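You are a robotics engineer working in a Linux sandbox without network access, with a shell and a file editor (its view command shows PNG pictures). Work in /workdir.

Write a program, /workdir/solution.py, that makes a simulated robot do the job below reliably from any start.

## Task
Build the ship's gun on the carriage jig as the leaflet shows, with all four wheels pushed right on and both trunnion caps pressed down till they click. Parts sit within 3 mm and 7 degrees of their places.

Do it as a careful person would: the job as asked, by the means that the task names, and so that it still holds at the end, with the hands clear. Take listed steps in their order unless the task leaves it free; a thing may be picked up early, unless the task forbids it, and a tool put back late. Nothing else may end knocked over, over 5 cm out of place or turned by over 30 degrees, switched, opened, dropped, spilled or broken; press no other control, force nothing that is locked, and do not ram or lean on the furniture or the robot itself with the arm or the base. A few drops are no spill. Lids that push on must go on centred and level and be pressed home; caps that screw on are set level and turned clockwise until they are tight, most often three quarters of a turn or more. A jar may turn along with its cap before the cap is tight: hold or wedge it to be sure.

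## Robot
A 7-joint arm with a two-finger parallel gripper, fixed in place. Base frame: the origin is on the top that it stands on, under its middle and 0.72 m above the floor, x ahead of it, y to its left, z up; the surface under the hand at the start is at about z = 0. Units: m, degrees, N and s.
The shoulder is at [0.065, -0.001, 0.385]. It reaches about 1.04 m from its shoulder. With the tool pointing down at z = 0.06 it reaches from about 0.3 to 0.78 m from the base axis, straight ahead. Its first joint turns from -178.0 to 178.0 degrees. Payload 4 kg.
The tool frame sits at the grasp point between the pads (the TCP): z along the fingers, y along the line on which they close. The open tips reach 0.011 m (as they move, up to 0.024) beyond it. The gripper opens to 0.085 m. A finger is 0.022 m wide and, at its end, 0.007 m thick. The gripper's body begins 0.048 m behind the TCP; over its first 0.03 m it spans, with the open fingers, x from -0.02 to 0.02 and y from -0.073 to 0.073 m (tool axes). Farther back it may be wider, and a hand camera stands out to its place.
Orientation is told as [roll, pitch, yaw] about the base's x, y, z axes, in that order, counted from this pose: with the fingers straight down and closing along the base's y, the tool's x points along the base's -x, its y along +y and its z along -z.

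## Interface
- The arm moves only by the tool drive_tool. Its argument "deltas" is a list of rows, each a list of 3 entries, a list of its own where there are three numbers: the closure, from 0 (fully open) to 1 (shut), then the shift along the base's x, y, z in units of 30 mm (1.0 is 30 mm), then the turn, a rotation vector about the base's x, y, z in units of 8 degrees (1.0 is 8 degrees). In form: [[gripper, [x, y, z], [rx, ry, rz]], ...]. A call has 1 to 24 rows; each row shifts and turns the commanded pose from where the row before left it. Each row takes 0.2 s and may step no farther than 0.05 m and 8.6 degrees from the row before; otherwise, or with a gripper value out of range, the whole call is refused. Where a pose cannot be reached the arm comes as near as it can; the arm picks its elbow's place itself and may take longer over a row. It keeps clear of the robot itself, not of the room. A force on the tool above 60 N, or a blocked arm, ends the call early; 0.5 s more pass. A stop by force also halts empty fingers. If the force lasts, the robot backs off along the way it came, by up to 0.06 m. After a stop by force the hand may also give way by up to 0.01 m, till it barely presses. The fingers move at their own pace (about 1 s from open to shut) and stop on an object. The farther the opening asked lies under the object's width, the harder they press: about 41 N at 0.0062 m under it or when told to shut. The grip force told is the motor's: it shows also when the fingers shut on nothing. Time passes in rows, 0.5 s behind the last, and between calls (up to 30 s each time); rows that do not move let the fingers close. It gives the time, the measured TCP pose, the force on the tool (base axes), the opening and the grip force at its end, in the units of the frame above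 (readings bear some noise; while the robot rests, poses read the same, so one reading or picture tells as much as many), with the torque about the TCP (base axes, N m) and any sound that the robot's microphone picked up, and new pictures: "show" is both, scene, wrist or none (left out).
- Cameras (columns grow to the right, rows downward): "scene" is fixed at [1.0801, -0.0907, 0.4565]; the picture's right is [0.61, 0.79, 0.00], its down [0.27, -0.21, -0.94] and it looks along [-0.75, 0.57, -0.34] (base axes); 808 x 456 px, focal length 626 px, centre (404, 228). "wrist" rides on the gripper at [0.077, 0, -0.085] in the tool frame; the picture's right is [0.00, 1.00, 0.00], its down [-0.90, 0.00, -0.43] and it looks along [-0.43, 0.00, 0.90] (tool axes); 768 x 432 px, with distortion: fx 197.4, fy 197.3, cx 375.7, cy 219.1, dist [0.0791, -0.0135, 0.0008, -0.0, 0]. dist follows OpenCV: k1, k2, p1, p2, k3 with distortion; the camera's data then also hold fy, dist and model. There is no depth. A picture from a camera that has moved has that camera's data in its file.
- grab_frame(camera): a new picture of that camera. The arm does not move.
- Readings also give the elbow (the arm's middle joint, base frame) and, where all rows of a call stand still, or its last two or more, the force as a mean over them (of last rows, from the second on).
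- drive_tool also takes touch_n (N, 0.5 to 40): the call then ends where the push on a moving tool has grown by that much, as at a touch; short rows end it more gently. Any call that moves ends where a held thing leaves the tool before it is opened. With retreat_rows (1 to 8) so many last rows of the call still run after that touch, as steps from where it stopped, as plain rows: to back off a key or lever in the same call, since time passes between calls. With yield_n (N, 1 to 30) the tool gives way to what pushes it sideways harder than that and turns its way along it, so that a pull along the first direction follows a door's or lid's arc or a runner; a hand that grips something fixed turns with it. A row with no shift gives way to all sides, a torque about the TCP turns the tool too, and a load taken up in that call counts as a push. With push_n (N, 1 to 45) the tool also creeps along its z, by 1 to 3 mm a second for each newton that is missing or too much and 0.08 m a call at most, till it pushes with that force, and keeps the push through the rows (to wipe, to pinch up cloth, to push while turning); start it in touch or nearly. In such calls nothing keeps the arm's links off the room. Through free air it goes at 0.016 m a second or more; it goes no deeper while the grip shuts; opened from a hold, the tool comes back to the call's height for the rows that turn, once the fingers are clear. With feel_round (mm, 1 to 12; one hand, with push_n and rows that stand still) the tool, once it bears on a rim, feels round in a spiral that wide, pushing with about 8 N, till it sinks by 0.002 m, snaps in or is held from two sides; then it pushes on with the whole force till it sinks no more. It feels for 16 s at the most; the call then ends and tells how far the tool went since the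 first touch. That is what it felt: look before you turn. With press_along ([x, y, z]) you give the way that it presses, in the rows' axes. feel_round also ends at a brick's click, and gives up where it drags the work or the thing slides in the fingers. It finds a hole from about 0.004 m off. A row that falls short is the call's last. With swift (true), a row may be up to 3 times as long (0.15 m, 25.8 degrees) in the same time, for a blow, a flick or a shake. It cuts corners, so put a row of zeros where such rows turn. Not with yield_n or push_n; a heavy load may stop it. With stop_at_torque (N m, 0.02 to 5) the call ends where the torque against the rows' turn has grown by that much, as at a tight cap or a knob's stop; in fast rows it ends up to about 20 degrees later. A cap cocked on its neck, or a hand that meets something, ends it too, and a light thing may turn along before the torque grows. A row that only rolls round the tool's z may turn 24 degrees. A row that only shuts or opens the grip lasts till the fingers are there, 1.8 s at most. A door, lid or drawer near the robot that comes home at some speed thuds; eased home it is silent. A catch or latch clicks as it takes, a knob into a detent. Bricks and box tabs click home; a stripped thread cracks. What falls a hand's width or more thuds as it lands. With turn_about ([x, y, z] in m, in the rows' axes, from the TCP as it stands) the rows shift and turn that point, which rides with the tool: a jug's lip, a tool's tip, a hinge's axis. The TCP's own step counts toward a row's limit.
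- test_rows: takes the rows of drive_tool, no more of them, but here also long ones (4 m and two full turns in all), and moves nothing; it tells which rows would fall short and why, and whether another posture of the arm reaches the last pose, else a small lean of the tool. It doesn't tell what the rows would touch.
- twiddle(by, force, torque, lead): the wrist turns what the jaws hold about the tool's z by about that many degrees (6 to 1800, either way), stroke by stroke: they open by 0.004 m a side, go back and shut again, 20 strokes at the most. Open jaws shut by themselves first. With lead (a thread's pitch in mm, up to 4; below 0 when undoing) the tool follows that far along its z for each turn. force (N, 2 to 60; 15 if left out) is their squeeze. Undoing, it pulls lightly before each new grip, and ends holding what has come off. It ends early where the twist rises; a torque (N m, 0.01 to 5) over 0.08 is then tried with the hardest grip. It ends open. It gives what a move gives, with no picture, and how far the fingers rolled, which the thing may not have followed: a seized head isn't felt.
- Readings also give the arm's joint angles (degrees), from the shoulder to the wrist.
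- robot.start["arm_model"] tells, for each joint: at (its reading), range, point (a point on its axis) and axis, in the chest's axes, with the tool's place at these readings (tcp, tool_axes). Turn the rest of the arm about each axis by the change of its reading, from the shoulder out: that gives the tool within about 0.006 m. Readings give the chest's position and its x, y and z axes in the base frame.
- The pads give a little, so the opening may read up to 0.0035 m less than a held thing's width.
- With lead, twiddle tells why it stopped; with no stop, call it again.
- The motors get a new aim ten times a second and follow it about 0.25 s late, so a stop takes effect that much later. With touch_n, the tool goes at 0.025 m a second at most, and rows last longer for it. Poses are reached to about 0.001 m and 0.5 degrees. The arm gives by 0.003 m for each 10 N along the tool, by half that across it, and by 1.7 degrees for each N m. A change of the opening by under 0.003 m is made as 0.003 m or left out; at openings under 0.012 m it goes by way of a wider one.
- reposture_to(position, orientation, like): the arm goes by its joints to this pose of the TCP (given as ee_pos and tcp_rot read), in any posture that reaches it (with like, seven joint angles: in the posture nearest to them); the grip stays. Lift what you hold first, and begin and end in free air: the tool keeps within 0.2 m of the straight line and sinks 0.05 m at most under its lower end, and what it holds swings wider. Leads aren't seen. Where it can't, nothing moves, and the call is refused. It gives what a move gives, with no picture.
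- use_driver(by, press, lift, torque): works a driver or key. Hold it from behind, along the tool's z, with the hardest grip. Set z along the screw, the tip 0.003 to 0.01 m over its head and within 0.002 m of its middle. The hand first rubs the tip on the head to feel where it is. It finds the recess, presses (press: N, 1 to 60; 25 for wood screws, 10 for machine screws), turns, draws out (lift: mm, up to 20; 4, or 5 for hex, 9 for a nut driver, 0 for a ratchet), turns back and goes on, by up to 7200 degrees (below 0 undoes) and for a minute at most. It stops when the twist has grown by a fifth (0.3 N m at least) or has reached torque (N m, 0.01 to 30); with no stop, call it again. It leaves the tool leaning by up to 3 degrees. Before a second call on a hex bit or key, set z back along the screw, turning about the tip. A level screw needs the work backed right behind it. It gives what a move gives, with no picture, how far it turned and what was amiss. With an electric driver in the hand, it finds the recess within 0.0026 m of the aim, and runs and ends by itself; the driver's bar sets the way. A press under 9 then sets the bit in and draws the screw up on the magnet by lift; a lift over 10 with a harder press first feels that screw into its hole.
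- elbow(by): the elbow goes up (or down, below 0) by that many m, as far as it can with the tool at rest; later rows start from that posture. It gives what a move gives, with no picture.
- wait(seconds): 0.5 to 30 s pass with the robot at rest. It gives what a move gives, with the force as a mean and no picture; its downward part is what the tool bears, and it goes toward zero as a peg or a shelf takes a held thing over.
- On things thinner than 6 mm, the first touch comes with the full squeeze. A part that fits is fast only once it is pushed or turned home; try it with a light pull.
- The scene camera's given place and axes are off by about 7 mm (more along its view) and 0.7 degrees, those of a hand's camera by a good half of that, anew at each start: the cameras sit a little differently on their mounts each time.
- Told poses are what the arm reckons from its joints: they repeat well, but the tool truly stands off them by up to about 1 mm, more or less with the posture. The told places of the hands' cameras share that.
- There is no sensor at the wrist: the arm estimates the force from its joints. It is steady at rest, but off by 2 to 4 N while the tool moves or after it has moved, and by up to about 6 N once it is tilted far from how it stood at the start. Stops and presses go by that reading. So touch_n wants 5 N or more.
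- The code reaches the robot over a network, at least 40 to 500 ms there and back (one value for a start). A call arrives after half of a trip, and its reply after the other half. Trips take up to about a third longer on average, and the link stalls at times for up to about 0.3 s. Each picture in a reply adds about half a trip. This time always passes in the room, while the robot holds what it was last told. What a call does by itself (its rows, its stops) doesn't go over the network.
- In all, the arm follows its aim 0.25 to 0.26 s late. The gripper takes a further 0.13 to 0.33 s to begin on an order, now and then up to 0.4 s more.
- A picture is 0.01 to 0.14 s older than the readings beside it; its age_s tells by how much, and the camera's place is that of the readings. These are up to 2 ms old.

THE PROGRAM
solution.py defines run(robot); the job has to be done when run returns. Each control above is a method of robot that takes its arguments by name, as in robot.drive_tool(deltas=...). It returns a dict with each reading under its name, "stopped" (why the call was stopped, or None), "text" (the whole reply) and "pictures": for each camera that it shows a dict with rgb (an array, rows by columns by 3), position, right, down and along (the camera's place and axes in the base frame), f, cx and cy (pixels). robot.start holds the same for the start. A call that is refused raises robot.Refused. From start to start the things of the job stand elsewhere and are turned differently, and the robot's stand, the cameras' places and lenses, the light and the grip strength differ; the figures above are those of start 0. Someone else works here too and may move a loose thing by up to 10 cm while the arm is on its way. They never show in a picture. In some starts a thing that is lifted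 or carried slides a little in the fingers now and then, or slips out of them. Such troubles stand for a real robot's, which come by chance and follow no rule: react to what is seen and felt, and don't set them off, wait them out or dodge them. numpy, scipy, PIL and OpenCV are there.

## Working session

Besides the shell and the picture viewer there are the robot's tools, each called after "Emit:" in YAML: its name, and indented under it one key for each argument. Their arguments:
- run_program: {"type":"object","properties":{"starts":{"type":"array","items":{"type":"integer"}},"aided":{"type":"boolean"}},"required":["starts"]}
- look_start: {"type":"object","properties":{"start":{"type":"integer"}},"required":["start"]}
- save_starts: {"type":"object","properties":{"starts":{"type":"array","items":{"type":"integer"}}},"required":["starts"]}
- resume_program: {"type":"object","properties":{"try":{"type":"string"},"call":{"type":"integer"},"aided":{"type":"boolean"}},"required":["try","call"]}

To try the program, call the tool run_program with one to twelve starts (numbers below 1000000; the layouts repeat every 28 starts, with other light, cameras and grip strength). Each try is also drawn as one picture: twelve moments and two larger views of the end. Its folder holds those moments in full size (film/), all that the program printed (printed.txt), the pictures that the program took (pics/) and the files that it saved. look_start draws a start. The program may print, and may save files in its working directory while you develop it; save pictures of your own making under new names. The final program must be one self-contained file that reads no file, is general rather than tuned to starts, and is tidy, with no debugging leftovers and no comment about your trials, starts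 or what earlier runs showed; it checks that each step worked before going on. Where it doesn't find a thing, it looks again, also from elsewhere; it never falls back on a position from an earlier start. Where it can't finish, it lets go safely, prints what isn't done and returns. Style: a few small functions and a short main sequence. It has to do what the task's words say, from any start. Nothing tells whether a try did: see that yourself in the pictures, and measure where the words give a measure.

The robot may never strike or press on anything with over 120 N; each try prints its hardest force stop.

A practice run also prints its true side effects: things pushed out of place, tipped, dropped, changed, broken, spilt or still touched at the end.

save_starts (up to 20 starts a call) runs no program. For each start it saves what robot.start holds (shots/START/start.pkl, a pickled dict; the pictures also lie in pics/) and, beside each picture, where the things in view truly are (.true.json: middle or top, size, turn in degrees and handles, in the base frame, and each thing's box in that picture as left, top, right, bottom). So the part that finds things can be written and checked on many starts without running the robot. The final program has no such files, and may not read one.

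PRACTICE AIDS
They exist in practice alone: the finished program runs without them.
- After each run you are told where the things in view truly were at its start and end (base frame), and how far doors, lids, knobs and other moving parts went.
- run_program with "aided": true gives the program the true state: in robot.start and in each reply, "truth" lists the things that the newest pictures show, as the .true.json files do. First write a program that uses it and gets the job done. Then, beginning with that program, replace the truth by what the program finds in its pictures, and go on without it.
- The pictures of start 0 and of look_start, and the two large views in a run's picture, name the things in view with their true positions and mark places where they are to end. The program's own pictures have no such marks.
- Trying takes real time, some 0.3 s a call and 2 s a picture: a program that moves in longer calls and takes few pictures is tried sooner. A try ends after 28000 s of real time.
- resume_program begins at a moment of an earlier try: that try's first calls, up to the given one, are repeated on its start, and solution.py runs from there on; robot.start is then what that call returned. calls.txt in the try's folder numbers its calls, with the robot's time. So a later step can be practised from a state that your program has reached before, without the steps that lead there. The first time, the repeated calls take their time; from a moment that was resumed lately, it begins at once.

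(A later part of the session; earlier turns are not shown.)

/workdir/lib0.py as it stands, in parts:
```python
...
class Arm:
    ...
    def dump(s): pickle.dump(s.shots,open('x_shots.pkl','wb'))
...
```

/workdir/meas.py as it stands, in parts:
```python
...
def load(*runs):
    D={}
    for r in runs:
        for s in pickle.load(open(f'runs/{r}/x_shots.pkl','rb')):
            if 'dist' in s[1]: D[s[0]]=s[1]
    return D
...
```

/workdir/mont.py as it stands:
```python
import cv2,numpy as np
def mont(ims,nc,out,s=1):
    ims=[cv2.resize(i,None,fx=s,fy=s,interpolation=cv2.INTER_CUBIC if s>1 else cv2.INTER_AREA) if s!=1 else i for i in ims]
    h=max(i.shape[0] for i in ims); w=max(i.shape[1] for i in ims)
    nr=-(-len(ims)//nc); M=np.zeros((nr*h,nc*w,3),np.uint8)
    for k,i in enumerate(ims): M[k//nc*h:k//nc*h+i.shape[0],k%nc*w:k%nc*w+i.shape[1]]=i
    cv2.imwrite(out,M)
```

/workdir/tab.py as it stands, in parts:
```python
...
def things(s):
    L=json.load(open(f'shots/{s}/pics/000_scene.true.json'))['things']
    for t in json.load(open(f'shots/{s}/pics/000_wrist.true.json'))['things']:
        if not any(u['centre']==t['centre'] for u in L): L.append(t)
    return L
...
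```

View /workdir/v/b.png

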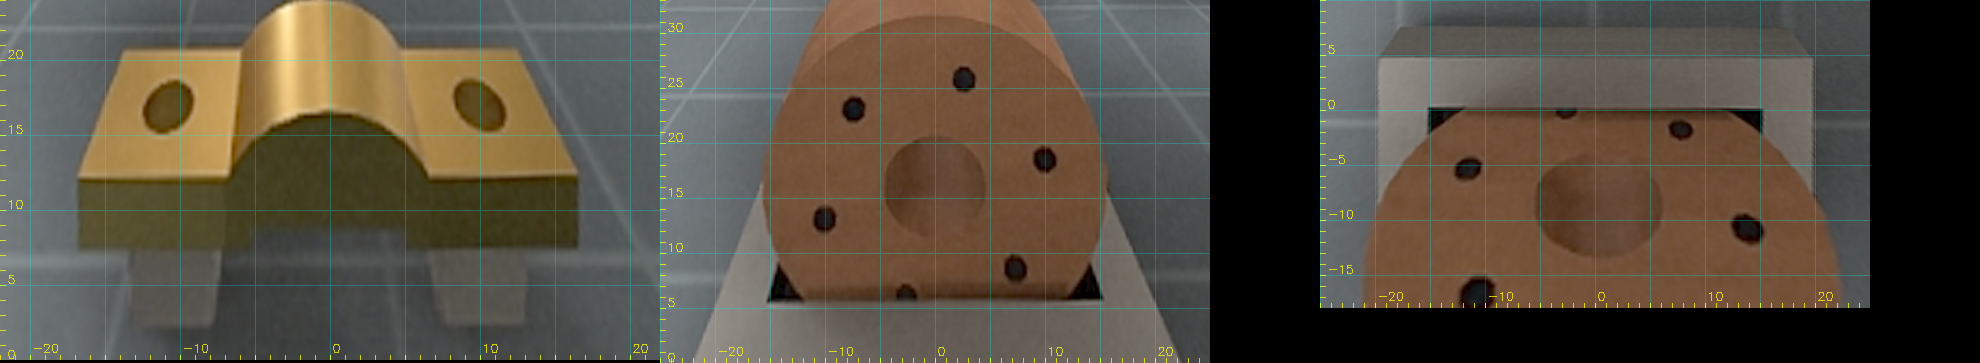

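```bash
mkdir -p /workdir/src; cd /workdir
cat > src/a_geom.py <<'E'
"""Builds the ship's gun on the carriage jig, in the order of the leaflet.

Lengths are in mm, angles in degrees, and a pose is a 4 x 4 matrix. Parts are found by
fitting their shapes to the hand camera's pictures, which are calibrated on the mat's grid.
"""
import itertools
from dataclasses import dataclass
from functools import lru_cache

import cv2
import numpy as np
from scipy.optimize import least_squares
from scipy.spatial import ConvexHull
from scipy.spatial.transform import Rotation


class Unfinished(Exception):
    """A step could not be done."""


# ---------------------------------------------------------------- poses

X, Y, Z = np.eye(3)


def shift(x=0.0, y=0.0, z=0.0):
    pose = np.eye(4)
    pose[:3, 3] = x, y, z
    return pose


def turn(axis, degrees=1.0):
    pose = np.eye(4)
    pose[:3, :3] = cv2.Rodrigues(np.radians(degrees) * np.asarray(axis, float))[0]
    return pose


def nudge(vector):
    """The pose of a shift (first three numbers) and a rotation vector (last three)."""
    return shift(*vector[:3]) @ turn(vector[3:6])


def rotation_vector(pose):
    return np.degrees(Rotation.from_matrix(pose[:3, :3]).as_rotvec())


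def offset(a, b):
    """The nudge that leads from pose a to pose b, in the axes of a."""
    between = inv(a) @ b
    return np.r_[between[:3, 3], rotation_vector(between)]


def inv(pose):
    return np.linalg.inv(pose)


def apply(pose, points):
    return np.asarray(points) @ pose[:3, :3].T + pose[:3, 3]


def norm(vectors):
    return np.linalg.norm(vectors, axis=-1)


def unit(vectors):
    return vectors / (norm(vectors)[..., None] + 1e-12)


def wrap(degrees):
    return (degrees + 180) % 360 - 180


def heading(vector):
    return np.degrees(np.arctan2(vector[1], vector[0]))


# ---------------------------------------------------------------- shapes

def triangulate(outline):
    """Cuts a counter-clockwise polygon into triangles, ear by ear."""
    def left(a, b, c):
        (x1, y1), (x2, y2) = outline[b] - outline[a], outline[c] - outline[a]
        return x1 * y2 - x2 * y1

    rest, faces = list(range(len(outline))), []
    while len(rest) > 2:
        a, b, c = rest[:3]
        covered = (min(left(a, b, p), left(b, c, p), left(c, a, p)) > -1e-9 for p in rest[3:])
        if len(rest) == 3 or (left(a, b, c) > 1e-9 and not any(covered)):
            faces.append((a, b, c))
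            del rest[1]
        else:
            rest.append(rest.pop(0))
    return faces


def prism(outline, half):
    """Triangles of a counter-clockwise (x, z) outline drawn out to y = +-half."""
    outline = np.array(outline, float)
    near, far = (np.insert(outline, 1, y, axis=1) for y in (-half, half))
    faces = []
    for a, b, c in triangulate(outline):
        faces += [near[[a, b, c]], far[[c, b, a]]]
    for b in range(len(outline)):
        faces += [[near[b - 1], far[b - 1], far[b]], [near[b - 1], far[b], near[b]]]
    return np.array(faces)


def lathe(outline, sides=32):
    """Triangles of an (x, radius) outline, given towards +x, spun round the x axis."""
    angles = 2 * np.pi * (np.arange(sides) + 0.5) / sides
    rings = np.array([np.c_[np.full(sides, x), r * np.cos(angles), r * np.sin(angles)]
                      for x, r in outline])
    a, b = rings[:-1], rings[1:]
    a2, b2 = np.roll(a, -1, 1), np.roll(b, -1, 1)
    return np.concatenate([np.stack([a, a2, b2], 2), np.stack([a, b2, b], 2)]).reshape(-1, 3, 3)


def block(x0, x1, y0, y1, z0, z1):
    return prism([(x0, z0), (x1, z0), (x1, z1), (x0, z1)], (y1 - y0) / 2) + Y * (y0 + y1) / 2


def notch(middle, width, level, depth, chamfer=1.2):
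    """Outline of a chamfered notch, towards +x; it is cut upwards for a positive depth."""
    a, b, lip = middle - width / 2, middle + width / 2, level + np.sign(depth) * chamfer
    return [(a - chamfer, level), (a, lip), (a, level + depth),
            (b, level + depth), (b, lip), (b + chamfer, level)]


def mirrored(outline):
    return [(-x, r) for x, r in outline[::-1]] + outline


def crosswise(faces):
    """Turns triangles so that what ran along x runs along y."""
    return apply(turn(Z, 90), faces)


class Shape:
    """A solid: its triangles, points on its skin, and points along its edges."""

    def __init__(self, *pieces, spacing=1.5):
        faces = np.concatenate(pieces)
        normals = np.cross(faces[:, 1] - faces[:, 0], faces[:, 2] - faces[:, 0])
        keep = norm(normals) > 1e-6
        self.faces, self.normals = faces[keep], unit(normals[keep])
        self.low, self.high = faces.min((0, 1)), faces.max((0, 1))
        self.middle = (self.low + self.high) / 2
        self.radius = norm(self.high - self.middle)
        self._sample_edges(spacing)
        self._sample_skin(norm(normals[keep]) / 2, spacing)

    def _sample_edges(self, spacing):
        owner, rows = {}, []
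        for face, normal in zip(self.faces.round(5), self.normals):
            for a, b in zip(face, np.roll(face, -1, 0)):
                owner[tuple(a), tuple(b)] = normal
        for (a, b), normal in owner.items():
            other = owner.get((b, a), -normal)
            if a < b and normal @ other < 0.9999:
                step = np.subtract(b, a)
                count = max(1, round(norm(step) / spacing))
                rows += [(a + step * (k + 0.5) / count, unit(step), normal, other)
                         for k in range(count)]
        self.edge, self.along, self.left, self.right = np.array(rows).transpose(1, 0, 2)
        self.sharp = (self.left * self.right).sum(1) < 0.6

    def _sample_skin(self, areas, spacing):
        random = np.random.default_rng(0)
        face = random.choice(len(areas), int(2 * areas.sum() / spacing ** 2), p=areas / areas.sum())
        inner = np.einsum("nk,nkd->nd", random.dirichlet([1, 1, 1], len(face)), self.faces[face])
        self.skin, self.skin_normals = inner, self.normals[face]
        points = np.vstack([self.edge[self.sharp], self.faces.reshape(-1, 3), inner])
        self.hull = points[np.unique((points / 2).round(), axis=0, return_index=True)[1]]


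# ---------------------------------------------------------------- the kit

AXLE = Shape(
    crosswise(prism([(-30, 0), *notch(0, 40.4, 0, 3), (30, 0), (30, 20),
                     *notch(20, 8.6, 20, -5)[::-1], *notch(-20, 8.6, 20, -5)[::-1], (-30, 20)], 7)),
    crosswise(lathe(mirrored([(29, 4.5), (42, 4.5), (45, 2.8), (45, 0)]))) + 10 * Z)
PIN = apply(turn(Y, -90), lathe([(46, 0), (46, 1.5), (51, 1.5), (53, 0.4), (53, 0)], 12))
CHEEK = Shape(
    prism([(-63, 0), *notch(-43, 14.4, 0, 5), *notch(45, 14.4, 0, 5), (63, 0), (63, 47),
           *notch(37, 10.4, 47, -9)[::-1], (7, 47), (7, 39), (-9, 39), (-9, 31), (-25, 31),
           (-25, 23), (-41, 23), (-41, 16), (-63, 16)], 4), PIN + 25 * X, PIN + 49 * X)
WHEEL = Shape(crosswise(lathe([(-5, 4.7), (-5, 15.5), (5, 15.5), (5, 4.7), (-5, 4.7)], 48)))
QUOIN = Shape(
    prism([(-20, 0), *notch(0, 14.4, 0, 5), (20, 0), (20, 13), (-4, 23), (-20, 23)], 11),
    lathe([(-30, 0), (-30, 1.5), (-28, 3.7), (-25.5, 3.9), (-23, 2), (-19, 2)], 16) + 17 * Z)
BARREL = Shape(
    lathe([(-102, 0), (-102, 1.8), (-100, 4.3), (-97, 5), (-94, 4.5), (-92, 2.7), (-90, 3),
           (-86, 14.7), (-82, 15), (-82, 13.8), (-42, 12.8), (-42, 13.7), (-39, 13.7),
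           (-39, 12.5), (11, 11.8), (11, 12.7), (14, 12.7), (14, 11.2), (70, 8.8), (70, 9.6),
           (72, 9.6), (72, 8.7), (76, 8.7), (83, 10.5), (87, 9.5), (87, 0)]),
    crosswise(lathe(mirrored([(24, 5), (24, 0)]))), spacing=2)
CAP = Shape(prism([(-17, 0), (-5.5, 0), (-4.5, 1.3), (4.5, 1.3), (5.5, 0), (17, 0), (17, 5),
                   *[(7.4 * np.cos(a), 2.3 + 7.4 * np.sin(a))
                     for a in np.radians(np.linspace(21.4, 158.6, 11))], (-17, 5)], 4.5), spacing=1)
JIG = Shape(
    prism([(-62, 9), (62, 9), (62, 35), *notch(44, 14.4, 35, -7)[::-1],
           *notch(-44, 14.4, 35, -7)[::-1], (-62, 35)], 20),
    block(-75, 75, -50, 50, 0, 10), spacing=2.5)

# The board's frame has its origin in the middle of its top, with x along its length.
BOARD_HALF = np.array([340.0, 165.0])
BOARD_THICKNESS = 9.0
GRID = 20.0
HOLDERS = Shape(
    *[block(-241, -191, y + side, y + side + 5, 0, 10) for y in (55, 110) for side in (-9.3, 4.3)],
    *[block(x - 20, x + 20, y + side, y + side + 5, 0, 6)
      for x in (140, 202) for y in (-40, -95) for side in (-10.2, 5.2)],
    *[block(x + side, x + side + 5, y - 10, y + 10, 0, 6)
      for x in (140, 202) for y in (-40, -95) for side in (-20, 15)],
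    *[block(x - 3, x + 3, y - 3, y + 3, 0, 7) for x in (264.5, 285.5) for y in (-40, -95)],
    *[block(x - 2, x + 2, y - 4, y + 4, 0, 21) for x in (223, 237.5) for y in (60, 100)],
    *[block(221, 239.5, y - 4, y + 4, 0, 14) for y in (60, 100)],
    block(142, 150, 74, 86, 0, 4), spacing=2)
E
cat > src/b_hand.py <<'E'


# ---------------------------------------------------------------- the hand and the arm

FULL_GAP = 85.0
DOWN = np.diag([-1.0, 1.0, -1.0, 1.0])


def tip(gap):
    """How far the finger tips reach beyond the TCP at an opening."""
    return np.sqrt(57.5 ** 2 - (gap / 2 - 5.5) ** 2) - 33


class Solids:
    """Convex pieces, each given by its corners."""

    def __init__(self, pieces):
        hulls = [ConvexHull(corners) for corners in pieces]
        planes = [np.unique(hull.equations.round(6), axis=0) for hull in hulls]
        self.planes = np.vstack(planes).astype(np.float32)
        self.starts = np.cumsum([0] + [len(p) for p in planes[:-1]])
        self.corners = np.vstack(pieces)
        self.pieces = pieces

    def distance(self, points):
        """The least distance of the points from the pieces, negative inside."""
        if len(points) == 0:
            return np.inf
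        heights = self.planes[:, :3] @ points.T.astype(np.float32) + self.planes[:, 3:]
        return min(piece.max(0).min() for piece in np.split(heights, self.starts[1:]))


def corners(x0, x1, y0, y1, z0, z1):
    return np.array(list(itertools.product((x0, x1), (y0, y1), (z0, z1))), float)


@lru_cache(None)
def hand_shape(gap):
    """The hand at an opening, in the tool's frame: fingers and links first, then the body."""
    y, z, elbow = gap / 2, tip(gap), (55 + gap / 12, -63 - gap * 0.28)
    links = [(11, [(y, z), (y + 7.5, z), (y + 7.5, z - 38), (y, z - 38)]),
             (13.5, [(y + 1, z - 31), (y + 9, z - 28), (y + 31, z - 46), (y + 31, z - 57),
                     (y + 1, z - 50)]),
             (19.5, [(y + 1, z - 41), (y + 10, z - 37), (y + 15, z - 46), (20, -82), (6, -76)]),
             (14, [(y + 19, z - 50), (y + 31, z - 46), (elbow[0] + 8, elbow[1] + 2),
                   (elbow[0] + 6, elbow[1] - 7), (30, -92), (30, -76)])]
    pieces = [np.array([(x, side * a, b) for x in (-half, half) for a, b in outline])
              for half, outline in links for side in (-1, 1)]
    return Solids(pieces + [corners(-20, 20, -38, 38, -90, -60), corners(-62, 40, -42, 42, -150, -76),
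                            corners(60, 105, -17, 17, -125, -76), corners(-48, 90, -48, 48, -190, -150),
                            corners(-48, 48, -48, 48, -355, -190)])


class Kinematics:
    """The arm's joints for a tool pose, in the posture with the elbow on top."""

    def __init__(self, start):
        model = start["arm_model"]
        chest = shift(*np.multiply(start["chest position"], 1000))
        chest[:3, :3] = np.transpose(start["chest axes"])
        self.at, self.range = np.array(model["at"]), np.array(model["range"])
        self.points = apply(chest, np.multiply(model["point"], 1000))
        self.axes = unit(np.array(model["axis"]) @ chest[:3, :3].T)
        tool = shift(*np.multiply(model["tcp"], 1000))
        tool[:3, :3] = Rotation.from_matrix(np.transpose(model["tool_axes"])).as_matrix()
        self.tool = chest @ tool

    def forward(self, joints):
        """The tool's pose, and each joint's point and axis."""
        pose, points, axes = np.eye(4), [], []
        for point, axis, angle in zip(self.points, self.axes, joints - self.at):
            points.append(apply(pose, point))
            axes.append(pose[:3, :3] @ axis)
            step = turn(axis, angle)
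            step[:3, 3] = point - step[:3, :3] @ point
            pose = pose @ step
        return pose @ self.tool, np.array(points), np.array(axes)

    def solve(self, goal):
        """The joints at a tool pose, or None where it is out of easy reach."""
        wrist = apply(goal, -Z * norm(self.tool[:3, 3] - self.points[5])) - self.points[1]
        upper, lower = norm(self.points[3] - self.points[1]), norm(self.points[5] - self.points[3])
        if norm(wrist) > 0.982 * (upper + lower):
            return None
        bearing = heading(wrist)
        joints = np.array([bearing, 45, 0, 80, 0, 55, wrap(heading(goal[:3, 0]) - bearing)])
        free = [0, 1, 3, 4, 5, 6]
        for _ in range(40):
            tool, points, axes = self.forward(joints)
            error = np.r_[(goal - tool)[:3, 3] / 5, rotation_vector(goal @ inv(tool))]
            if norm(error) < 0.3:
                joints = wrap(joints)
                inside = (joints > self.range[:, 0] + 5) & (joints < self.range[:, 1] - 5)
                return joints if inside.all() else None
            slopes = np.c_[np.radians(np.cross(axes, tool[:3, 3] - points)) / 5, axes][free].T
            step = np.linalg.solve(slopes.T @ slopes + 0.003 * np.eye(6), slopes.T @ error)
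            joints[free] += step * min(1, 30 / abs(step).max())
        return None


def lean_and_spin(pose):
    """Splits a tool's orientation into its lean from straight down and its spin."""
    axis = np.cross(-Z, pose[:3, 2])
    lean = unit(axis) * np.degrees(np.arctan2(norm(axis), -pose[2, 2]))
    return lean, heading((turn(-lean) @ pose @ DOWN)[:3, 0])


class Arm:
    """Moves the tool, and keeps the commanded pose and the latest readings."""

    def __init__(self, robot):
        self.robot, self.reply = robot, robot.start
        self.kinematics = Kinematics(robot.start)
        self.aim = self.pose
        self.closure = 1 - min(self.gap / FULL_GAP, 1)

    @property
    def pose(self):
        pose = shift(*np.multiply(self.reply["ee_pos"], 1000))
        pose[:3, :3] = Rotation.from_euler("xyz", self.reply["tcp_rot"], degrees=True).as_matrix()
        return pose @ DOWN

    @property
    def gap(self):
        return self.reply["finger_gap"] * 1000

    @property
    def force(self):
        return np.array(self.reply["contact_force"])

    def follow(self, poses, **options):
        """Drives through poses, one to a row. Returns whether it got to the end."""
        for first in range(0, len(poses), 24):
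            chain = [self.aim] + poses[first:first + 24]
            rows = [[float(self.closure), ((b - a)[:3, 3] / 30).tolist(),
                     (rotation_vector(b @ inv(a)) / 8).tolist()] for a, b in zip(chain, chain[1:])]
            self.reply = self.robot.drive_tool(deltas=rows, show="none", **options)
            self.aim = chain[-1]
            if self.reply["stopped"] or "out of reach" in self.reply["text"]:
                self.aim = self.pose
                return False
        return True

    def route(self, start, goal, step=40.0):
        """Poses on the straight way to a goal, spinning the way that the last joint allows."""
        (lean0, spin0), (lean1, spin1) = lean_and_spin(start), lean_and_spin(goal)
        spin = wrap(spin1 - spin0)
        if abs(spin) > 15:
            now, then = np.array(self.reply["joint angles"]), self.kinematics.solve(goal)
            if then is not None:
                wanted = then[0] + then[6] - (now[0] + now[6] - 0.8 * now[2] - 0.5 * now[4])
                spin = wanted + wrap(spin - wanted)
        way = (goal - start)[:3, 3]
        count = int(np.ceil(max(norm(way) / step, (abs(spin) + norm(lean1 - lean0)) / 8, 1)))
        return [shift(*(start[:3, 3] + t * way)) @ turn(lean0 + t * (lean1 - lean0))
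                @ turn(Z, spin0 + t * spin) @ DOWN for t in np.arange(1, count + 1) / count]

    def move(self, goal, step=40.0, **options):
        return self.follow(self.route(self.aim, goal, step), **options)

    def open_to(self, gap):
        self.closure = 1 - np.clip(gap / FULL_GAP, 0, 1)
        self.follow([self.aim])

    def picture(self, camera="wrist"):
        return self.robot.grab_frame(camera=camera)["pictures"][camera]
E
cat > src/c_view.py <<'E'


# ---------------------------------------------------------------- pictures

@lru_cache(None)
def lens_maps(fx, fy, cx, cy, distortion, size):
    matrix = np.array([[fx, 0, cx], [0, fy, cy], [0, 0, 1]])
    return cv2.initUndistortRectifyMap(matrix, np.array(distortion), None, matrix, size, cv2.CV_32FC1)


def sample(image, pixels):
    """The image's values at an array of (column, row) places."""
    grid = pixels.reshape(len(pixels), -1, 2).astype(np.float32)
    values = cv2.remap(image, grid, None, cv2.INTER_LINEAR, borderMode=cv2.BORDER_REPLICATE)
    return values.reshape(pixels.shape[:-1] + image.shape[2:])


class View:
    """An undistorted picture, with the camera's pose and the hand's."""

    def __init__(self, picture, tool=None, gap=FULL_GAP):
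        self.focal = np.array([picture["f"], picture.get("fy", picture["f"])])
        self.centre = np.array([picture["cx"], picture["cy"]])
        self.size = picture["rgb"].shape[1::-1]
        maps = lens_maps(*self.focal, *self.centre, tuple(picture.get("dist", [0] * 5)), self.size)
        self.rgb = cv2.remap(picture["rgb"].astype(np.float32), *maps, cv2.INTER_CUBIC)
        self.told = shift(*np.multiply(picture["position"], 1000))
        axes = np.transpose([picture["right"], picture["down"], picture["along"]])
        self.told[:3, :3] = Rotation.from_matrix(axes).as_matrix()
        self.camera, self.tool, self.gap = self.told, tool, gap
        self.clear = ((maps[0] > 2) & (maps[0] < self.size[0] - 3)
                      & (maps[1] > 2) & (maps[1] < self.size[1] - 3)).astype(np.float32)
        red, green, blue = np.log(cv2.GaussianBlur(self.rgb, (0, 0), 0.7).clip(0) + 4).transpose(2, 0, 1)
        self.tint = np.dstack([red - green, green - blue, green])

    def project(self, points, camera=None):
        local = apply(inv(self.camera if camera is None else camera), points)
        return local[..., :2] / np.maximum(local[..., 2:], 5) * self.focal + self.centre

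    def on_level(self, pixels, height):
        """The points at a height that are seen at the pixels."""
        flat = (pixels - self.centre) / self.focal
        rays = np.insert(flat, 2, 1, axis=-1) @ self.camera[:3, :3].T
        return self.camera[:3, 3] + rays * ((self.camera[2, 3] - height)
                                            / np.maximum(-rays[..., 2:], 1e-3))

    def sees(self, points):
        """Which points lie in the picture and are not behind the hand."""
        pixels = self.project(points)
        inside = ((pixels > 0) & (pixels < np.array(self.size) - 1)).all(-1)
        ahead = apply(inv(self.camera), points)[..., 2] > 10
        return inside & ahead & (sample(self.clear, pixels) > 0.99)

    def mask_hand(self):
        for piece in hand_shape(round(self.gap)).pieces[:9]:
            outline = cv2.convexHull(self.project(apply(self.tool, piece)).astype(np.float32))
            cv2.fillConvexPoly(self.clear, (outline * 16).astype(np.int32), 0, shift=4)

    def blueness(self):
        return -self.tint[..., 0] - self.tint[..., 1]


# ---------------------------------------------------------------- the board

def find_board(view):
    """The board's rough pose: the rectangle that holds most blue, with the red cheeks at -x."""
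    cell = 8.0
    ticks = np.arange(-1200, 1200, cell)
    ground = np.dstack([*np.meshgrid(ticks, ticks), np.full((len(ticks),) * 2, BOARD_THICKNESS)])
    seen, tint = view.sees(ground), sample(view.tint, view.project(ground))
    tint -= np.median(view.tint, axis=(0, 1))
    blue = (-tint[..., 0] - tint[..., 1] > 0.2) & (tint[..., 2] > -1.1)
    votes = np.where(seen, np.where(blue, 1.0, -0.5), 0).astype(np.float32)
    best = (0, None)
    for yaw in np.arange(0, 180, 2.0):
        kernel = np.zeros((101, 101), np.float32)
        outline = cv2.boxPoints(((50, 50), tuple(2 * BOARD_HALF / cell - 1), yaw))
        cv2.fillConvexPoly(kernel, (outline * 16).astype(np.int32), 1, shift=4)
        _, score, _, (column, row) = cv2.minMaxLoc(cv2.filter2D(votes, -1, kernel) / kernel.sum())
        if score > best[0]:
            best = score, shift(ticks[column], ticks[row], BOARD_THICKNESS) @ turn(Z, yaw)
    score, board = best
    if score < 0.2:
        return None
    local = apply(inv(board), ground)
    red = seen & (tint[..., 0] - tint[..., 1] > 0.6) & (abs(local[..., :2]) < BOARD_HALF).all(-1)
    if not red.any():
        return None
    return board if np.median(local[red][:, 0]) < 0 else board @ turn(Z, 180)


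def peaks(profiles):
    """The place, between samples, and the height of each row's highest value."""
    rows, top = np.arange(len(profiles)), profiles[:, 1:-1].argmax(1) + 1
    before, at, after = (profiles[rows, top + k] for k in (-1, 0, 1))
    return top + (0.5 * (before - after) / np.minimum(before - 2 * at + after, -1e-9)).clip(-1, 1), at


def blur_rows(profiles, sigma):
    return cv2.GaussianBlur(profiles, (2 * int(3 * sigma) + 1, 1), sigma, borderType=cv2.BORDER_REPLICATE)


def board_marks(view, board, points, across, reach, outline):
    """Finds the board's outline, or its grid lines, near points on them.

    Returns the points that were found, their pixels, and the lines' normals in the picture.
    """
    along = np.cross(Z, across)
    steps = np.linspace(-reach, reach, 61)
    patch = (points[:, None, None] + steps[:, None, None] * across[:, None, None]
             + np.linspace(-7, 7, 11)[:, None] * along[:, None, None])
    patch = apply(board, patch)
    pixels = view.project(patch)
    good = view.sees(patch).all((1, 2))
    blueness = sample(view.blueness(), pixels)
    mat = np.median(blueness[good, :10]) if good.any() else 0
    if outline:
        place, height = peaks(-np.gradient(blur_rows(blueness.mean(2), 1.0), axis=1))
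        good &= (height > 0.02) & (abs(np.median(blueness[:, :10], axis=(1, 2)) - mat) < 0.12)
    else:
        level = sample(view.tint[..., 2], pixels).mean(2)
        place, height = peaks(blur_rows(level, 15 / reach) - blur_rows(level, 60 / reach))
        good &= (height > 0.008) & (abs(blueness.mean(2) - mat).max(1) < 0.12)
        good &= norm(patch[:, 0, 0] - view.camera[:3, 3]) < 330
    found = points + np.interp(place, np.arange(61), steps)[:, None] * across
    pixels = view.project(apply(board, found))
    tangents = unit(view.project(apply(board, found + along)) - pixels)
    return points[good], pixels[good], tangents[good] @ [[0, 1], [-1, 0]]


def board_lines(outline):
    """Points on the board's outline or on its grid lines, and the way across the line at each."""
    points, across = [], []
    for axis, other in ((X, Y), (Y, X)):
        half, other_half = BOARD_HALF @ axis[:2], BOARD_HALF @ other[:2]
        ticks = GRID * np.arange(-20, 21)
        lines = (-half, half) if outline else ticks[abs(ticks) < half - 10]
        for line, place in itertools.product(lines, ticks[abs(ticks + 10) < other_half - 8] + 10):
            points.append(line * axis + place * other)
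            across.append(axis * (np.sign(line) if outline else 1))
    return np.array(points), np.array(across)


def calibrate(views, board):
    """Fits the camera's seat on the hand and the board's pose to the views.

    Returns both, and the middling error in pixels that is left.
    """
    values = np.zeros(12)
    spread = np.array([10, 10, 10, 1, 1, 1, 100, 100, 0.3, 0.1, 0.1, 10])
    for reach, outline in ((45, True), (14, True), (7, False), (4, False)):
        points, across = board_lines(outline)
        marks = [board_marks(view, board @ nudge(values[6:]), points, across, reach, outline)
                 for view in views]

        def errors(values):
            seat, placed = nudge(values), board @ nudge(values[6:])
            misses = [((view.project(apply(placed, on_board), view.told @ seat) - pixels) * normals).sum(1)
                      for view, (on_board, pixels, normals) in zip(views, marks)]
            return np.concatenate(misses + [values / spread])

        fit = least_squares(errors, values, loss="soft_l1", f_scale=1.0 if outline else 0.4)
        values = fit.x
        for view in views:
            view.camera = view.told @ nudge(values)
    error = np.median(abs(fit.fun)) if len(fit.fun) > 300 else np.inf
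    return nudge(values), board @ nudge(values[6:]), error
E
cat > build.sh <<'E'
#!/bin/bash
# usage: build.sh [extra files...]  -> solution.py (and lib.py without the extras)
cd /workdir; cat src/*.py > lib.py; cat lib.py "$@" > solution.py
E
chmod +x build.sh; ./build.sh; cat > t_board.py <<'E'
import time; t=time.time()
from lib import *
print('import',time.time()-t)
import pickle, tab
from mont import mont
for s in range(28):
    d=pickle.load(open(f'shots/{s}/start.pkl','rb'))
    t=time.time()
    b=find_board(View(d['pictures']['scene']))
    cp=[t for t in tab.things(s) if t['name']=='carriage cheek']
    c=np.mean([t['centre'] for t in cp],0)*1000
    e=apply(inv(b),c)[:2]-[-216,82.5]
    class Rb: start=d
    A=Arm(Rb); j=A.kinematics.solve(A.pose)
    print(s,e.round(),wrap(heading(b[:3,0])-cp[0]['yaw']).round(),round(time.time()-t,2),None if j is None else j.round(),np.round(d['joint angles']), None if j is None else round(j[0]+j[6]-(np.array(d['joint angles'])@[1,0,-.8,0,-.5,0,1])))
E
python3 t_board.py
```

```text
import 0.7734429836273193
0 [40. 26.] 0.0 0.37 [83. 34.  0. 83. -0. 63. 97.] [78. 35. -9. 83.  6. 63. 93.] 6
1 [-14.   6.] 0.0 0.34 [ 28.  28.   0.  82.   0.  70. 152.] [  9.  32. -32.  81.  17.  72. 138.] 16
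2 [  2. -10.] 0.0 0.33 [ 99.  26.   0. 103.  -0.  51.  81.] [ 91.  27. -10. 102.   6.  51.  76.] 8
3 [50. 20.] 0.0 0.34 [93. 28.  0. 83.  0. 68. 87.] [88. 29. -8. 82.  4. 69. 84.] 4
4 [-30. -31.] 2.0 0.35 None [  32.   37.   49.   92.  -30.   64. -155.] None
5 [-16. -20.] 0.0 0.34 [ 63.  34.   0.  84.  -0.  62. 117.] [ 58.  34.  -8.  84.   5.  62. 113.] 5
6 [2. 8.] 0.0 0.33 [82. 22.  0. 91.  0. 67. 98.] [78. 22. -6. 91.  2. 67. 96.] 3
7 [26.  6.] 0.0 0.33 [ 80.  22.   0.  96.   0.  62. 100.] [76. 22. -6. 96.  2. 62. 98.] 3
8 [42.  8.] 0.0 0.33 [90. 24.  0. 90. -0. 66. 89.] [87. 24. -5. 90.  2. 66. 87.] 3
9 [16.  8.] 0.0 0.33 None [-18.  34. -46.  81.  24.  76. 151.] None
10 [-14.  -8.] 0.0 0.32 [ 58.  26.   0.  96.  -0.  58. 122.] [ 52.  27.  -9.  96.   5.  58. 118.] 6
11 [32. 12.] 0.0 0.32 [ 69.  20.   0.  91.  -0.  69. 111.] [ 64.  20.  -6.  91.   2.  69. 109.] 3
12 [ 8. -0.] 0.0 0.32 [82. 39.  0. 79.  0. 62. 98.] [ 85.  39.   5.  79.  -4.  62. 101.] -3
13 [-22. -10.] 0.0 0.33 [102.  28.   0.  92.   0.  60.  78.] [96. 28. -8. 92.  5. 60. 74.] 5
14 [  8. -18.] 0.0 0.34 [92. 27.  0. 95. -0. 59. 88.] [86. 27. -8. 94.  4. 59. 84.] 5
15 [ -5. -16.] -1.0 0.34 [ -48.   29.    0.   81.   -0.   70. -132.] [ -45.   29.    4.   81.   -2.   70. -131.] -2
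16 [24.  6.] 0.0 0.34 [ 41.  37.   0.  80.   0.  63. 139.] [ 36.  37.  -8.  80.   6.  64. 135.] 5
17 [-16.  -0.] 0.0 0.34 [ 50.  18.   0.  94.   0.  68. 130.] [ 46.  18.  -5.  94.   2.  68. 128.] 2
18 [-30.   0.] 0.0 0.34 [ -42.   31.    0.   81.   -0.   67. -138.] [ -38.   32.    6.   81.   -4.   67. -135.] -4
19 [-8. -4.] 0.0 0.33 [ 71.  29.   0.  88.   0.  63. 109.] [ 67.  30.  -7.  87.   4.  63. 106.] 4
20 [  0. -10.] 0.0 0.35 [ 38.  21.   0.  95.  -0.  64. 142.] [ 28.  22. -14.  95.   6.  64. 136.] 7
21 [50. 32.] 0.0 0.36 [81. 37.  0. 81. -0. 63. 99.] [76. 37. -8. 80.  6. 63. 95.] 5
22 [8. 4.] 0.0 0.36 [ 32.  25.   0.  99.  -0.  57. 148.] [ 15.  27. -25.  98.  13.  58. 135.] 16
23 [34. 16.] 0.0 0.36 [ 54.  19.   0.  99.  -0.  62. 126.] [ 49.  19.  -6.  99.   2.  62. 124.] 3
24 [0. 4.] 0.0 0.36 None [-31.  41. -57.  87.  36.  71. 149.] None
25 [5. 8.] 1.0 0.36 [ -36.   36.    0.   81.   -0.   63. -144.] [ -27.   36.   16.   82.  -10.   64. -136.] -10
26 [-16.  -4.] 0.0 0.36 None [-21.  43. -52.  90.  36.  65. 140.] None
27 [ 8. 12.] 0.0 0.36 [ 27.  17.   0. 107.  -0.  56. 153.] [ -1.  21. -36. 106.  14.  57. 138.] 21
```

```bash
cd /workdir; cat > ex.py <<'E'

import pickle
def run(robot):
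    arm=Arm(robot); shots=[]
    def snap(name):
        r=robot.grab_frame(camera='wrist')
        shots.append((name,r['pictures']['wrist'],arm.pose,arm.gap,r.get('truth')))
        v=View(r['pictures']['wrist'],arm.pose,arm.gap); v.mask_hand(); return v
    def go(goal):
        arm.follow(arm.route(arm.aim,goal)+[goal])
    def reachable(options):
        ok=[p for p in options if arm.kinematics.solve(p) is not None]
        return ok[0] if ok else None
    board=find_board(View(robot.start['pictures']['scene']))
    go(shift(z=max(0,340-arm.aim[2,3]))@arm.aim)
    g=reachable([board@shift(0,-20,320)@turn(Z,s)@shift(30,0,0)@DOWN for s in (-90,90)])
    go(g); v=snap('over'); board=find_board(v); views=[v]
    plan=[]
    for u,spin,lean in [(-170,0,0),(0,0,20),(170,0,0),(170,180,0),(0,180,-20),(-170,180,0),(0,90,15),(0,-90,15),(0,90,-15),(0,-90,-15)]:
        g=board@shift(u,-20,150)@turn(Z,spin-90)@shift(30,0,0)@turn(Y,lean)@DOWN
        j=arm.kinematics.solve(g)
        if j is not None: plan.append((round((j[0]+j[6])/60),u,g))
        else: print('no',u,spin,lean)
    for _,_,g in sorted(plan,key=lambda t:t[:2]):
        go(g); views.append(snap('survey')); print(arm.reply['joint angles'],arm.reply['elbow'])
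    seat,board,err=calibrate(views,board)
    print(offset(np.eye(4),seat).round(2),offset(np.eye(4),board).round(2),err)
    truth={}
    for s in shots:
        for t in s[4]: truth[t['name'],tuple(t['centre'][:2])]=t
    seen=[]
    for t in sorted(truth.values(),key=lambda t:t['centre'][1]):
        if 'leaflet' in t['name'] or 'board' in t['name']: continue
        c=np.array(t['centre'])*1000
        if any(norm(c-q)<5 for q in seen): continue
        seen.append(c)
        spin=lean_and_spin(arm.aim)[1]
        for side in (-45,45):
            away=np.cross(Z,unit(c*[1,1,0]))
            g=reachable([shift(c[0],c[1],c[2]+t['size'][2]*500+50)@turn(away,-l)@turn(Z,spin+d)@shift(35,side,0)@DOWN for l in (0,15,30) for d in (0,45,-45,90,-90)])
            go(shift(z=130-arm.aim[2,3])@arm.aim); go(shift(z=130-g[2,3])@g); go(g); snap(t['name'])
    pickle.dump((shots,robot.start['pictures']['scene']),open('x_shots.pkl','wb'))
E
./build.sh ex.py
```

```text
(no output)
```

Emit:
run_program:
  starts: [2,4,5]
  aided: true

```text
start 2: the program ran to its end; ended at 178 s after 131 calls; force stops 0; side effects: none; picture: runs/009_start2/film.png
truly, at the start (base frame, m): axletree middle [0.478, 0.535, 0.007], turned 17.0 degrees; carriage cheek middle [0.18, 0.234, 0.036], turned 90.0 degrees; axletree middle [0.424, 0.409, 0.019], turned -44.0 degrees; carriage cheek middle [0.235, 0.234, 0.036], turned 90.0 degrees; carriage wheel middle [0.33, 0.59, 0.024], turned 90.0 degrees; carriage wheel middle [0.293, 0.662, 0.024], turned 85.0 degrees; carriage wheel middle [0.385, 0.59, 0.024], turned 90.0 degrees; carriage wheel middle [0.441, 0.7, 0.024], turned -60.0 degrees; quoin middle [0.387, 0.174, 0.021], turned 67.0 degrees; gun barrel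 middle [0.21, 0.673, 0.028], turned 90.0 degrees; trunnion cap middle [0.33, 0.725, 0.021], turned 90.0 degrees; trunnion cap middle [0.385, 0.725, 0.021], turned 90.0 degrees; gun carriage leaflet middle [-0.026, 0.496, 0.133], turned 93.0 degrees; carriage jig middle [0.255, 0.45, 0.027], turned 90.0 degrees; gun carriage board middle [0.29, 0.45, 0.014], turned 90.0 degrees
truly, at the end (base frame, m): axletree middle [0.478, 0.535, 0.007], turned 17.0 degrees; carriage cheek middle [0.18, 0.234, 0.036], turned 90.0 degrees; axletree middle [0.399, 0.455, 0.019], turned -35.0 degrees; carriage cheek middle [0.235, 0.234, 0.036], turned 90.0 degrees; carriage wheel middle [0.33, 0.59, 0.024], turned 90.0 degrees; carriage wheel middle [0.293, 0.662, 0.024], turned 85.0 degrees; carriage wheel middle [0.385, 0.59, 0.024], turned 90.0 degrees; carriage wheel middle [0.441, 0.7, 0.024], turned -60.0 degrees; quoin middle [0.387, 0.174, 0.021], turned 67.0 degrees; gun barrel middle [0.21, 0.673, 0.028], turned 90.0 degrees; trunnion cap middle [0.33, 0.725, 0.021], turned 90.0 degrees; trunnion cap middle [0.385, 0.725, 0.021], turned 90.0 degrees; gun carriage board middle [0.29, 0.45, 0.014], turned 90.0 degrees; carriage jig middle [0.255, 0.45, 0.027], turned 90.0 degrees; gun carriage leaflet middle [-0.026, 0.496, 0.133], turned 93.0 degrees
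[88.2, 62.6, 51.2, 68.7, -35.7, 79.1, -130.7] [0.0799, 0.3749, 0.574]
[82.5, 45.1, 38.8, 102.5, -58.9, 41.7, -99.2] [0.1061, 0.2982, 0.6792]
[70.6, 31.5, 26.0, 123.7, -26.8, 30.4, -24.4] [0.139, 0.207, 0.742]
[64.7, 49.9, 19.1, 83.2, -32.6, 66.4, -32.1] [0.2031, 0.29, 0.6539]
[80.3, 61.7, 26.5, 53.5, -24.9, 69.6, -58.0] [0.1279, 0.3662, 0.5818]
[68.7, 48.6, 9.6, 82.3, -0.1, 62.6, 28.7] [0.1802, 0.293, 0.662]
[47.7, 36.7, -7.8, 111.0, -12.0, 20.9, 47.4] [0.233, 0.1819, 0.723]
[27.9, 35.7, -23.6, 114.9, 24.5, 34.4, 112.0] [0.2781, 0.1089, 0.7281]
[33.6, 57.7, -32.3, 72.7, 11.5, 66.8, 119.3] [0.3578, 0.1909, 0.612]
[58.5, 65.9, -22.7, 44.1, 21.5, 72.9, 105.1] [0.2649, 0.323, 0.5592]
[ 0.03  3.33 -0.43 -0.08  0.06  0.06] [2.8970e+02 4.5002e+02 9.7300e+00 1.0000e-02 0.0000e+00 8.9930e+01] 0.11505962914045015

start 4: the program ran to its end; ended at 160 s after 128 calls; force stops 0; side effects: none; picture: runs/009_start4/film.png
truly, at the start (base frame, m): axletree middle [0.706, 0.497, 0.019], turned -80.0 degrees; carriage cheek middle [0.616, 0.33, 0.036], turned -180.0 degrees; axletree middle [0.586, 0.58, 0.019], turned -126.0 degrees; carriage cheek middle [0.616, 0.385, 0.036], turned -180.0 degrees; carriage wheel middle [0.237, 0.445, 0.024], turned -24.0 degrees; carriage wheel middle [0.198, 0.48, 0.024], turned 180.0 degrees; carriage wheel middle [0.239, 0.64, 0.005], turned 164.0 degrees; carriage wheel middle [0.198, 0.535, 0.024], turned 180.0 degrees; quoin middle [0.399, 0.584, 0.021], turned -142.0 degrees; gun barrel middle [0.176, 0.36, 0.028], turned -180.0 degrees; trunnion cap middle [0.125, 0.48, 0.021], turned 180.0 degrees; trunnion cap middle [0.125, 0.535, 0.021], turned 180.0 degrees; gun carriage leaflet middle [0.501,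 0.138, 0.133], turned -176.0 degrees
truly, at the end (base frame, m): axletree middle [0.706, 0.497, 0.019], turned -80.0 degrees; carriage cheek middle [0.616, 0.33, 0.036], turned -180.0 degrees; axletree middle [0.586, 0.58, 0.019], turned -126.0 degrees; carriage cheek middle [0.616, 0.385, 0.036], turned -180.0 degrees; carriage wheel middle [0.237, 0.445, 0.024], turned -24.0 degrees; carriage wheel middle [0.198, 0.48, 0.024], turned 180.0 degrees; carriage wheel middle [0.239, 0.64, 0.005], turned 164.0 degrees; carriage wheel middle [0.198, 0.535, 0.024], turned 180.0 degrees; quoin middle [0.399, 0.584, 0.021], turned -142.0 degrees; gun barrel middle [0.176, 0.36, 0.028], turned -180.0 degrees; trunnion cap middle [0.125, 0.48, 0.021], turned 180.0 degrees; trunnion cap middle [0.125, 0.535, 0.021], turned 180.0 degrees; gun carriage board middle [0.4, 0.44, 0.014], turned 180.0 degrees; carriage jig middle [0.4, 0.405, 0.027], turned 180.0 degrees; stern lantern leaflet middle [0.18, 0.371, -0.187], turned 180.0 degrees
[67.9, 67.6, 25.6, 42.7, -12.2, 89.0, -142.0] [0.2119, 0.3591, 0.5432]
[48.3, 70.6, 20.0, 30.6, -19.3, 80.4, -128.1] [0.329, 0.293, 0.5229]
[83.3, 44.9, 20.6, 90.9, -19.8, 47.7, -144.8] [0.101, 0.2961, 0.681]
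[67.9, 44.7, 7.1, 91.4, 13.8, 38.2, -73.3] [0.1771, 0.2729, 0.6829]
[44.5, 54.9, -10.9, 68.8, -2.8, 66.5, -50.0] [0.3089, 0.237, 0.627]
[49.4, 60.6, -20.0, 60.0, 27.1, 81.3, 18.9] [0.3019, 0.273, 0.594]
[31.7, 64.8, -25.1, 47.6, 23.9, 71.6, 39.3] [0.386, 0.194, 0.566]
[52.7, 41.7, -24.4, 101.4, 24.4, 42.2, 0.3] [0.233, 0.218, 0.7009]
[27.0, 69.0, -52.5, 56.8, 36.0, 79.1, 112.6] [0.4118, 0.1701, 0.541]
[36.4, 54.7, -39.9, 83.7, 57.3, 56.4, 83.3] [0.3379, 0.197, 0.6311]
[ 0.69  0.   -5.04 -0.19  0.31 -0.26] [ 4.0025e+02  4.3943e+02  1.0030e+01 -1.0000e-02  4.0000e-02  1.7997e+02] 0.11414782085035742

start 5: the program ran to its end; ended at 181 s after 132 calls; force stops 0; side effects: none; picture: runs/009_start5/film.png
truly, at the start (base frame, m): axletree middle [0.44, 0.412, 0.019], turned -129.0 degrees; carriage cheek middle [0.23, 0.184, 0.036], turned 90.0 degrees; axletree middle [0.492, 0.141, 0.019], turned 36.0 degrees; carriage cheek middle [0.285, 0.184, 0.036], turned 90.0 degrees; carriage wheel middle [0.38, 0.54, 0.024], turned 90.0 degrees; carriage wheel middle [0.349, 0.612, 0.024], turned 122.0 degrees; carriage wheel middle [0.435, 0.54, 0.024], turned 90.0 degrees; carriage wheel middle [0.492, 0.636, 0.024], turned 29.0 degrees; quoin middle [0.445, 0.053, 0.016], turned 56.0 degrees; gun barrel middle [0.224, 0.594, 0.023], turned 128.0 degrees; trunnion cap middle [0.38, 0.675, 0.021], turned 90.0 degrees; trunnion cap middle [0.435, 0.675, 0.021], turned 90.0 degrees; carriage jig middle [0.305, 0.4, 0.027], turned 90.0 degrees; gun carriage board middle [0.34, 0.4, 0.014], turned 90.0 degrees; gun carriage leaflet middle [0.012, 0.515, 0.133], turned 95.0 degrees
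truly, at the end (base frame, m): axletree middle [0.44, 0.412, 0.019], turned -129.0 degrees; carriage cheek middle [0.23, 0.184, 0.036], turned 90.0 degrees; axletree middle [0.492, 0.141, 0.019], turned 36.0 degrees; carriage cheek middle [0.285, 0.184, 0.036], turned 90.0 degrees; carriage wheel middle [0.38, 0.54, 0.024], turned 90.0 degrees; carriage wheel middle [0.349, 0.612, 0.024], turned 122.0 degrees; carriage wheel middle [0.435, 0.54, 0.024], turned 90.0 degrees; carriage wheel middle [0.492, 0.636, 0.024], turned 29.0 degrees; quoin middle [0.445, 0.053, 0.016], turned 56.0 degrees; gun barrel middle [0.224, 0.594, 0.023], turned 128.0 degrees; trunnion cap middle [0.38, 0.675, 0.021], turned 90.0 degrees; trunnion cap middle [0.435, 0.675, 0.021], turned 90.0 degrees; gun carriage board middle [0.34, 0.4, 0.014], turned 90.0 degrees; carriage jig middle [0.305, 0.4, 0.027], turned 90.0 degrees; stern lantern leaflet middle [0.271, 0.62, -0.187], turned 90.0 degrees; gun carriage leaflet middle [0.012, 0.515, 0.133], turned 95.0 degrees
[85.2, 63.7, 58.0, 73.3, -40.0, 78.1, -119.7] [0.1, 0.3779, 0.566]
[77.6, 47.0, 45.5, 103.6, -64.0, 47.9, -87.0] [0.134, 0.302, 0.669]
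[65.3, 33.5, 34.9, 123.2, -34.9, 33.3, -4.8] [0.1639, 0.211, 0.734]
[62.8, 51.3, 29.1, 83.8, -37.3, 70.7, -20.8] [0.2171, 0.291, 0.6451]
[79.4, 60.2, 36.0, 61.3, -33.4, 67.8, -45.7] [0.1338, 0.3589, 0.5911]
[67.0, 48.2, 19.1, 85.3, -5.8, 60.4, 41.2] [0.188, 0.2881, 0.6639]
[42.1, 36.4, -2.3, 110.9, -23.0, 24.0, 66.3] [0.2491, 0.1631, 0.7229]
[24.5, 34.9, -14.2, 113.2, 15.0, 33.3, 131.0] [0.2799, 0.0939, 0.7309]
[31.5, 56.1, -22.0, 71.6, 3.9, 68.9, 131.6] [0.3599, 0.177, 0.621]
[54.5, 62.1, -14.3, 50.7, 13.5, 68.4, 113.7] [0.2799, 0.2989, 0.5829]
[ 2.4  -0.64  1.54  0.58 -0.32 -0.07] [ 3.4062e+02  4.0028e+02  9.8500e+00 -1.1000e-01 -2.0000e-02  8.9990e+01] 0.14048684574208162
```

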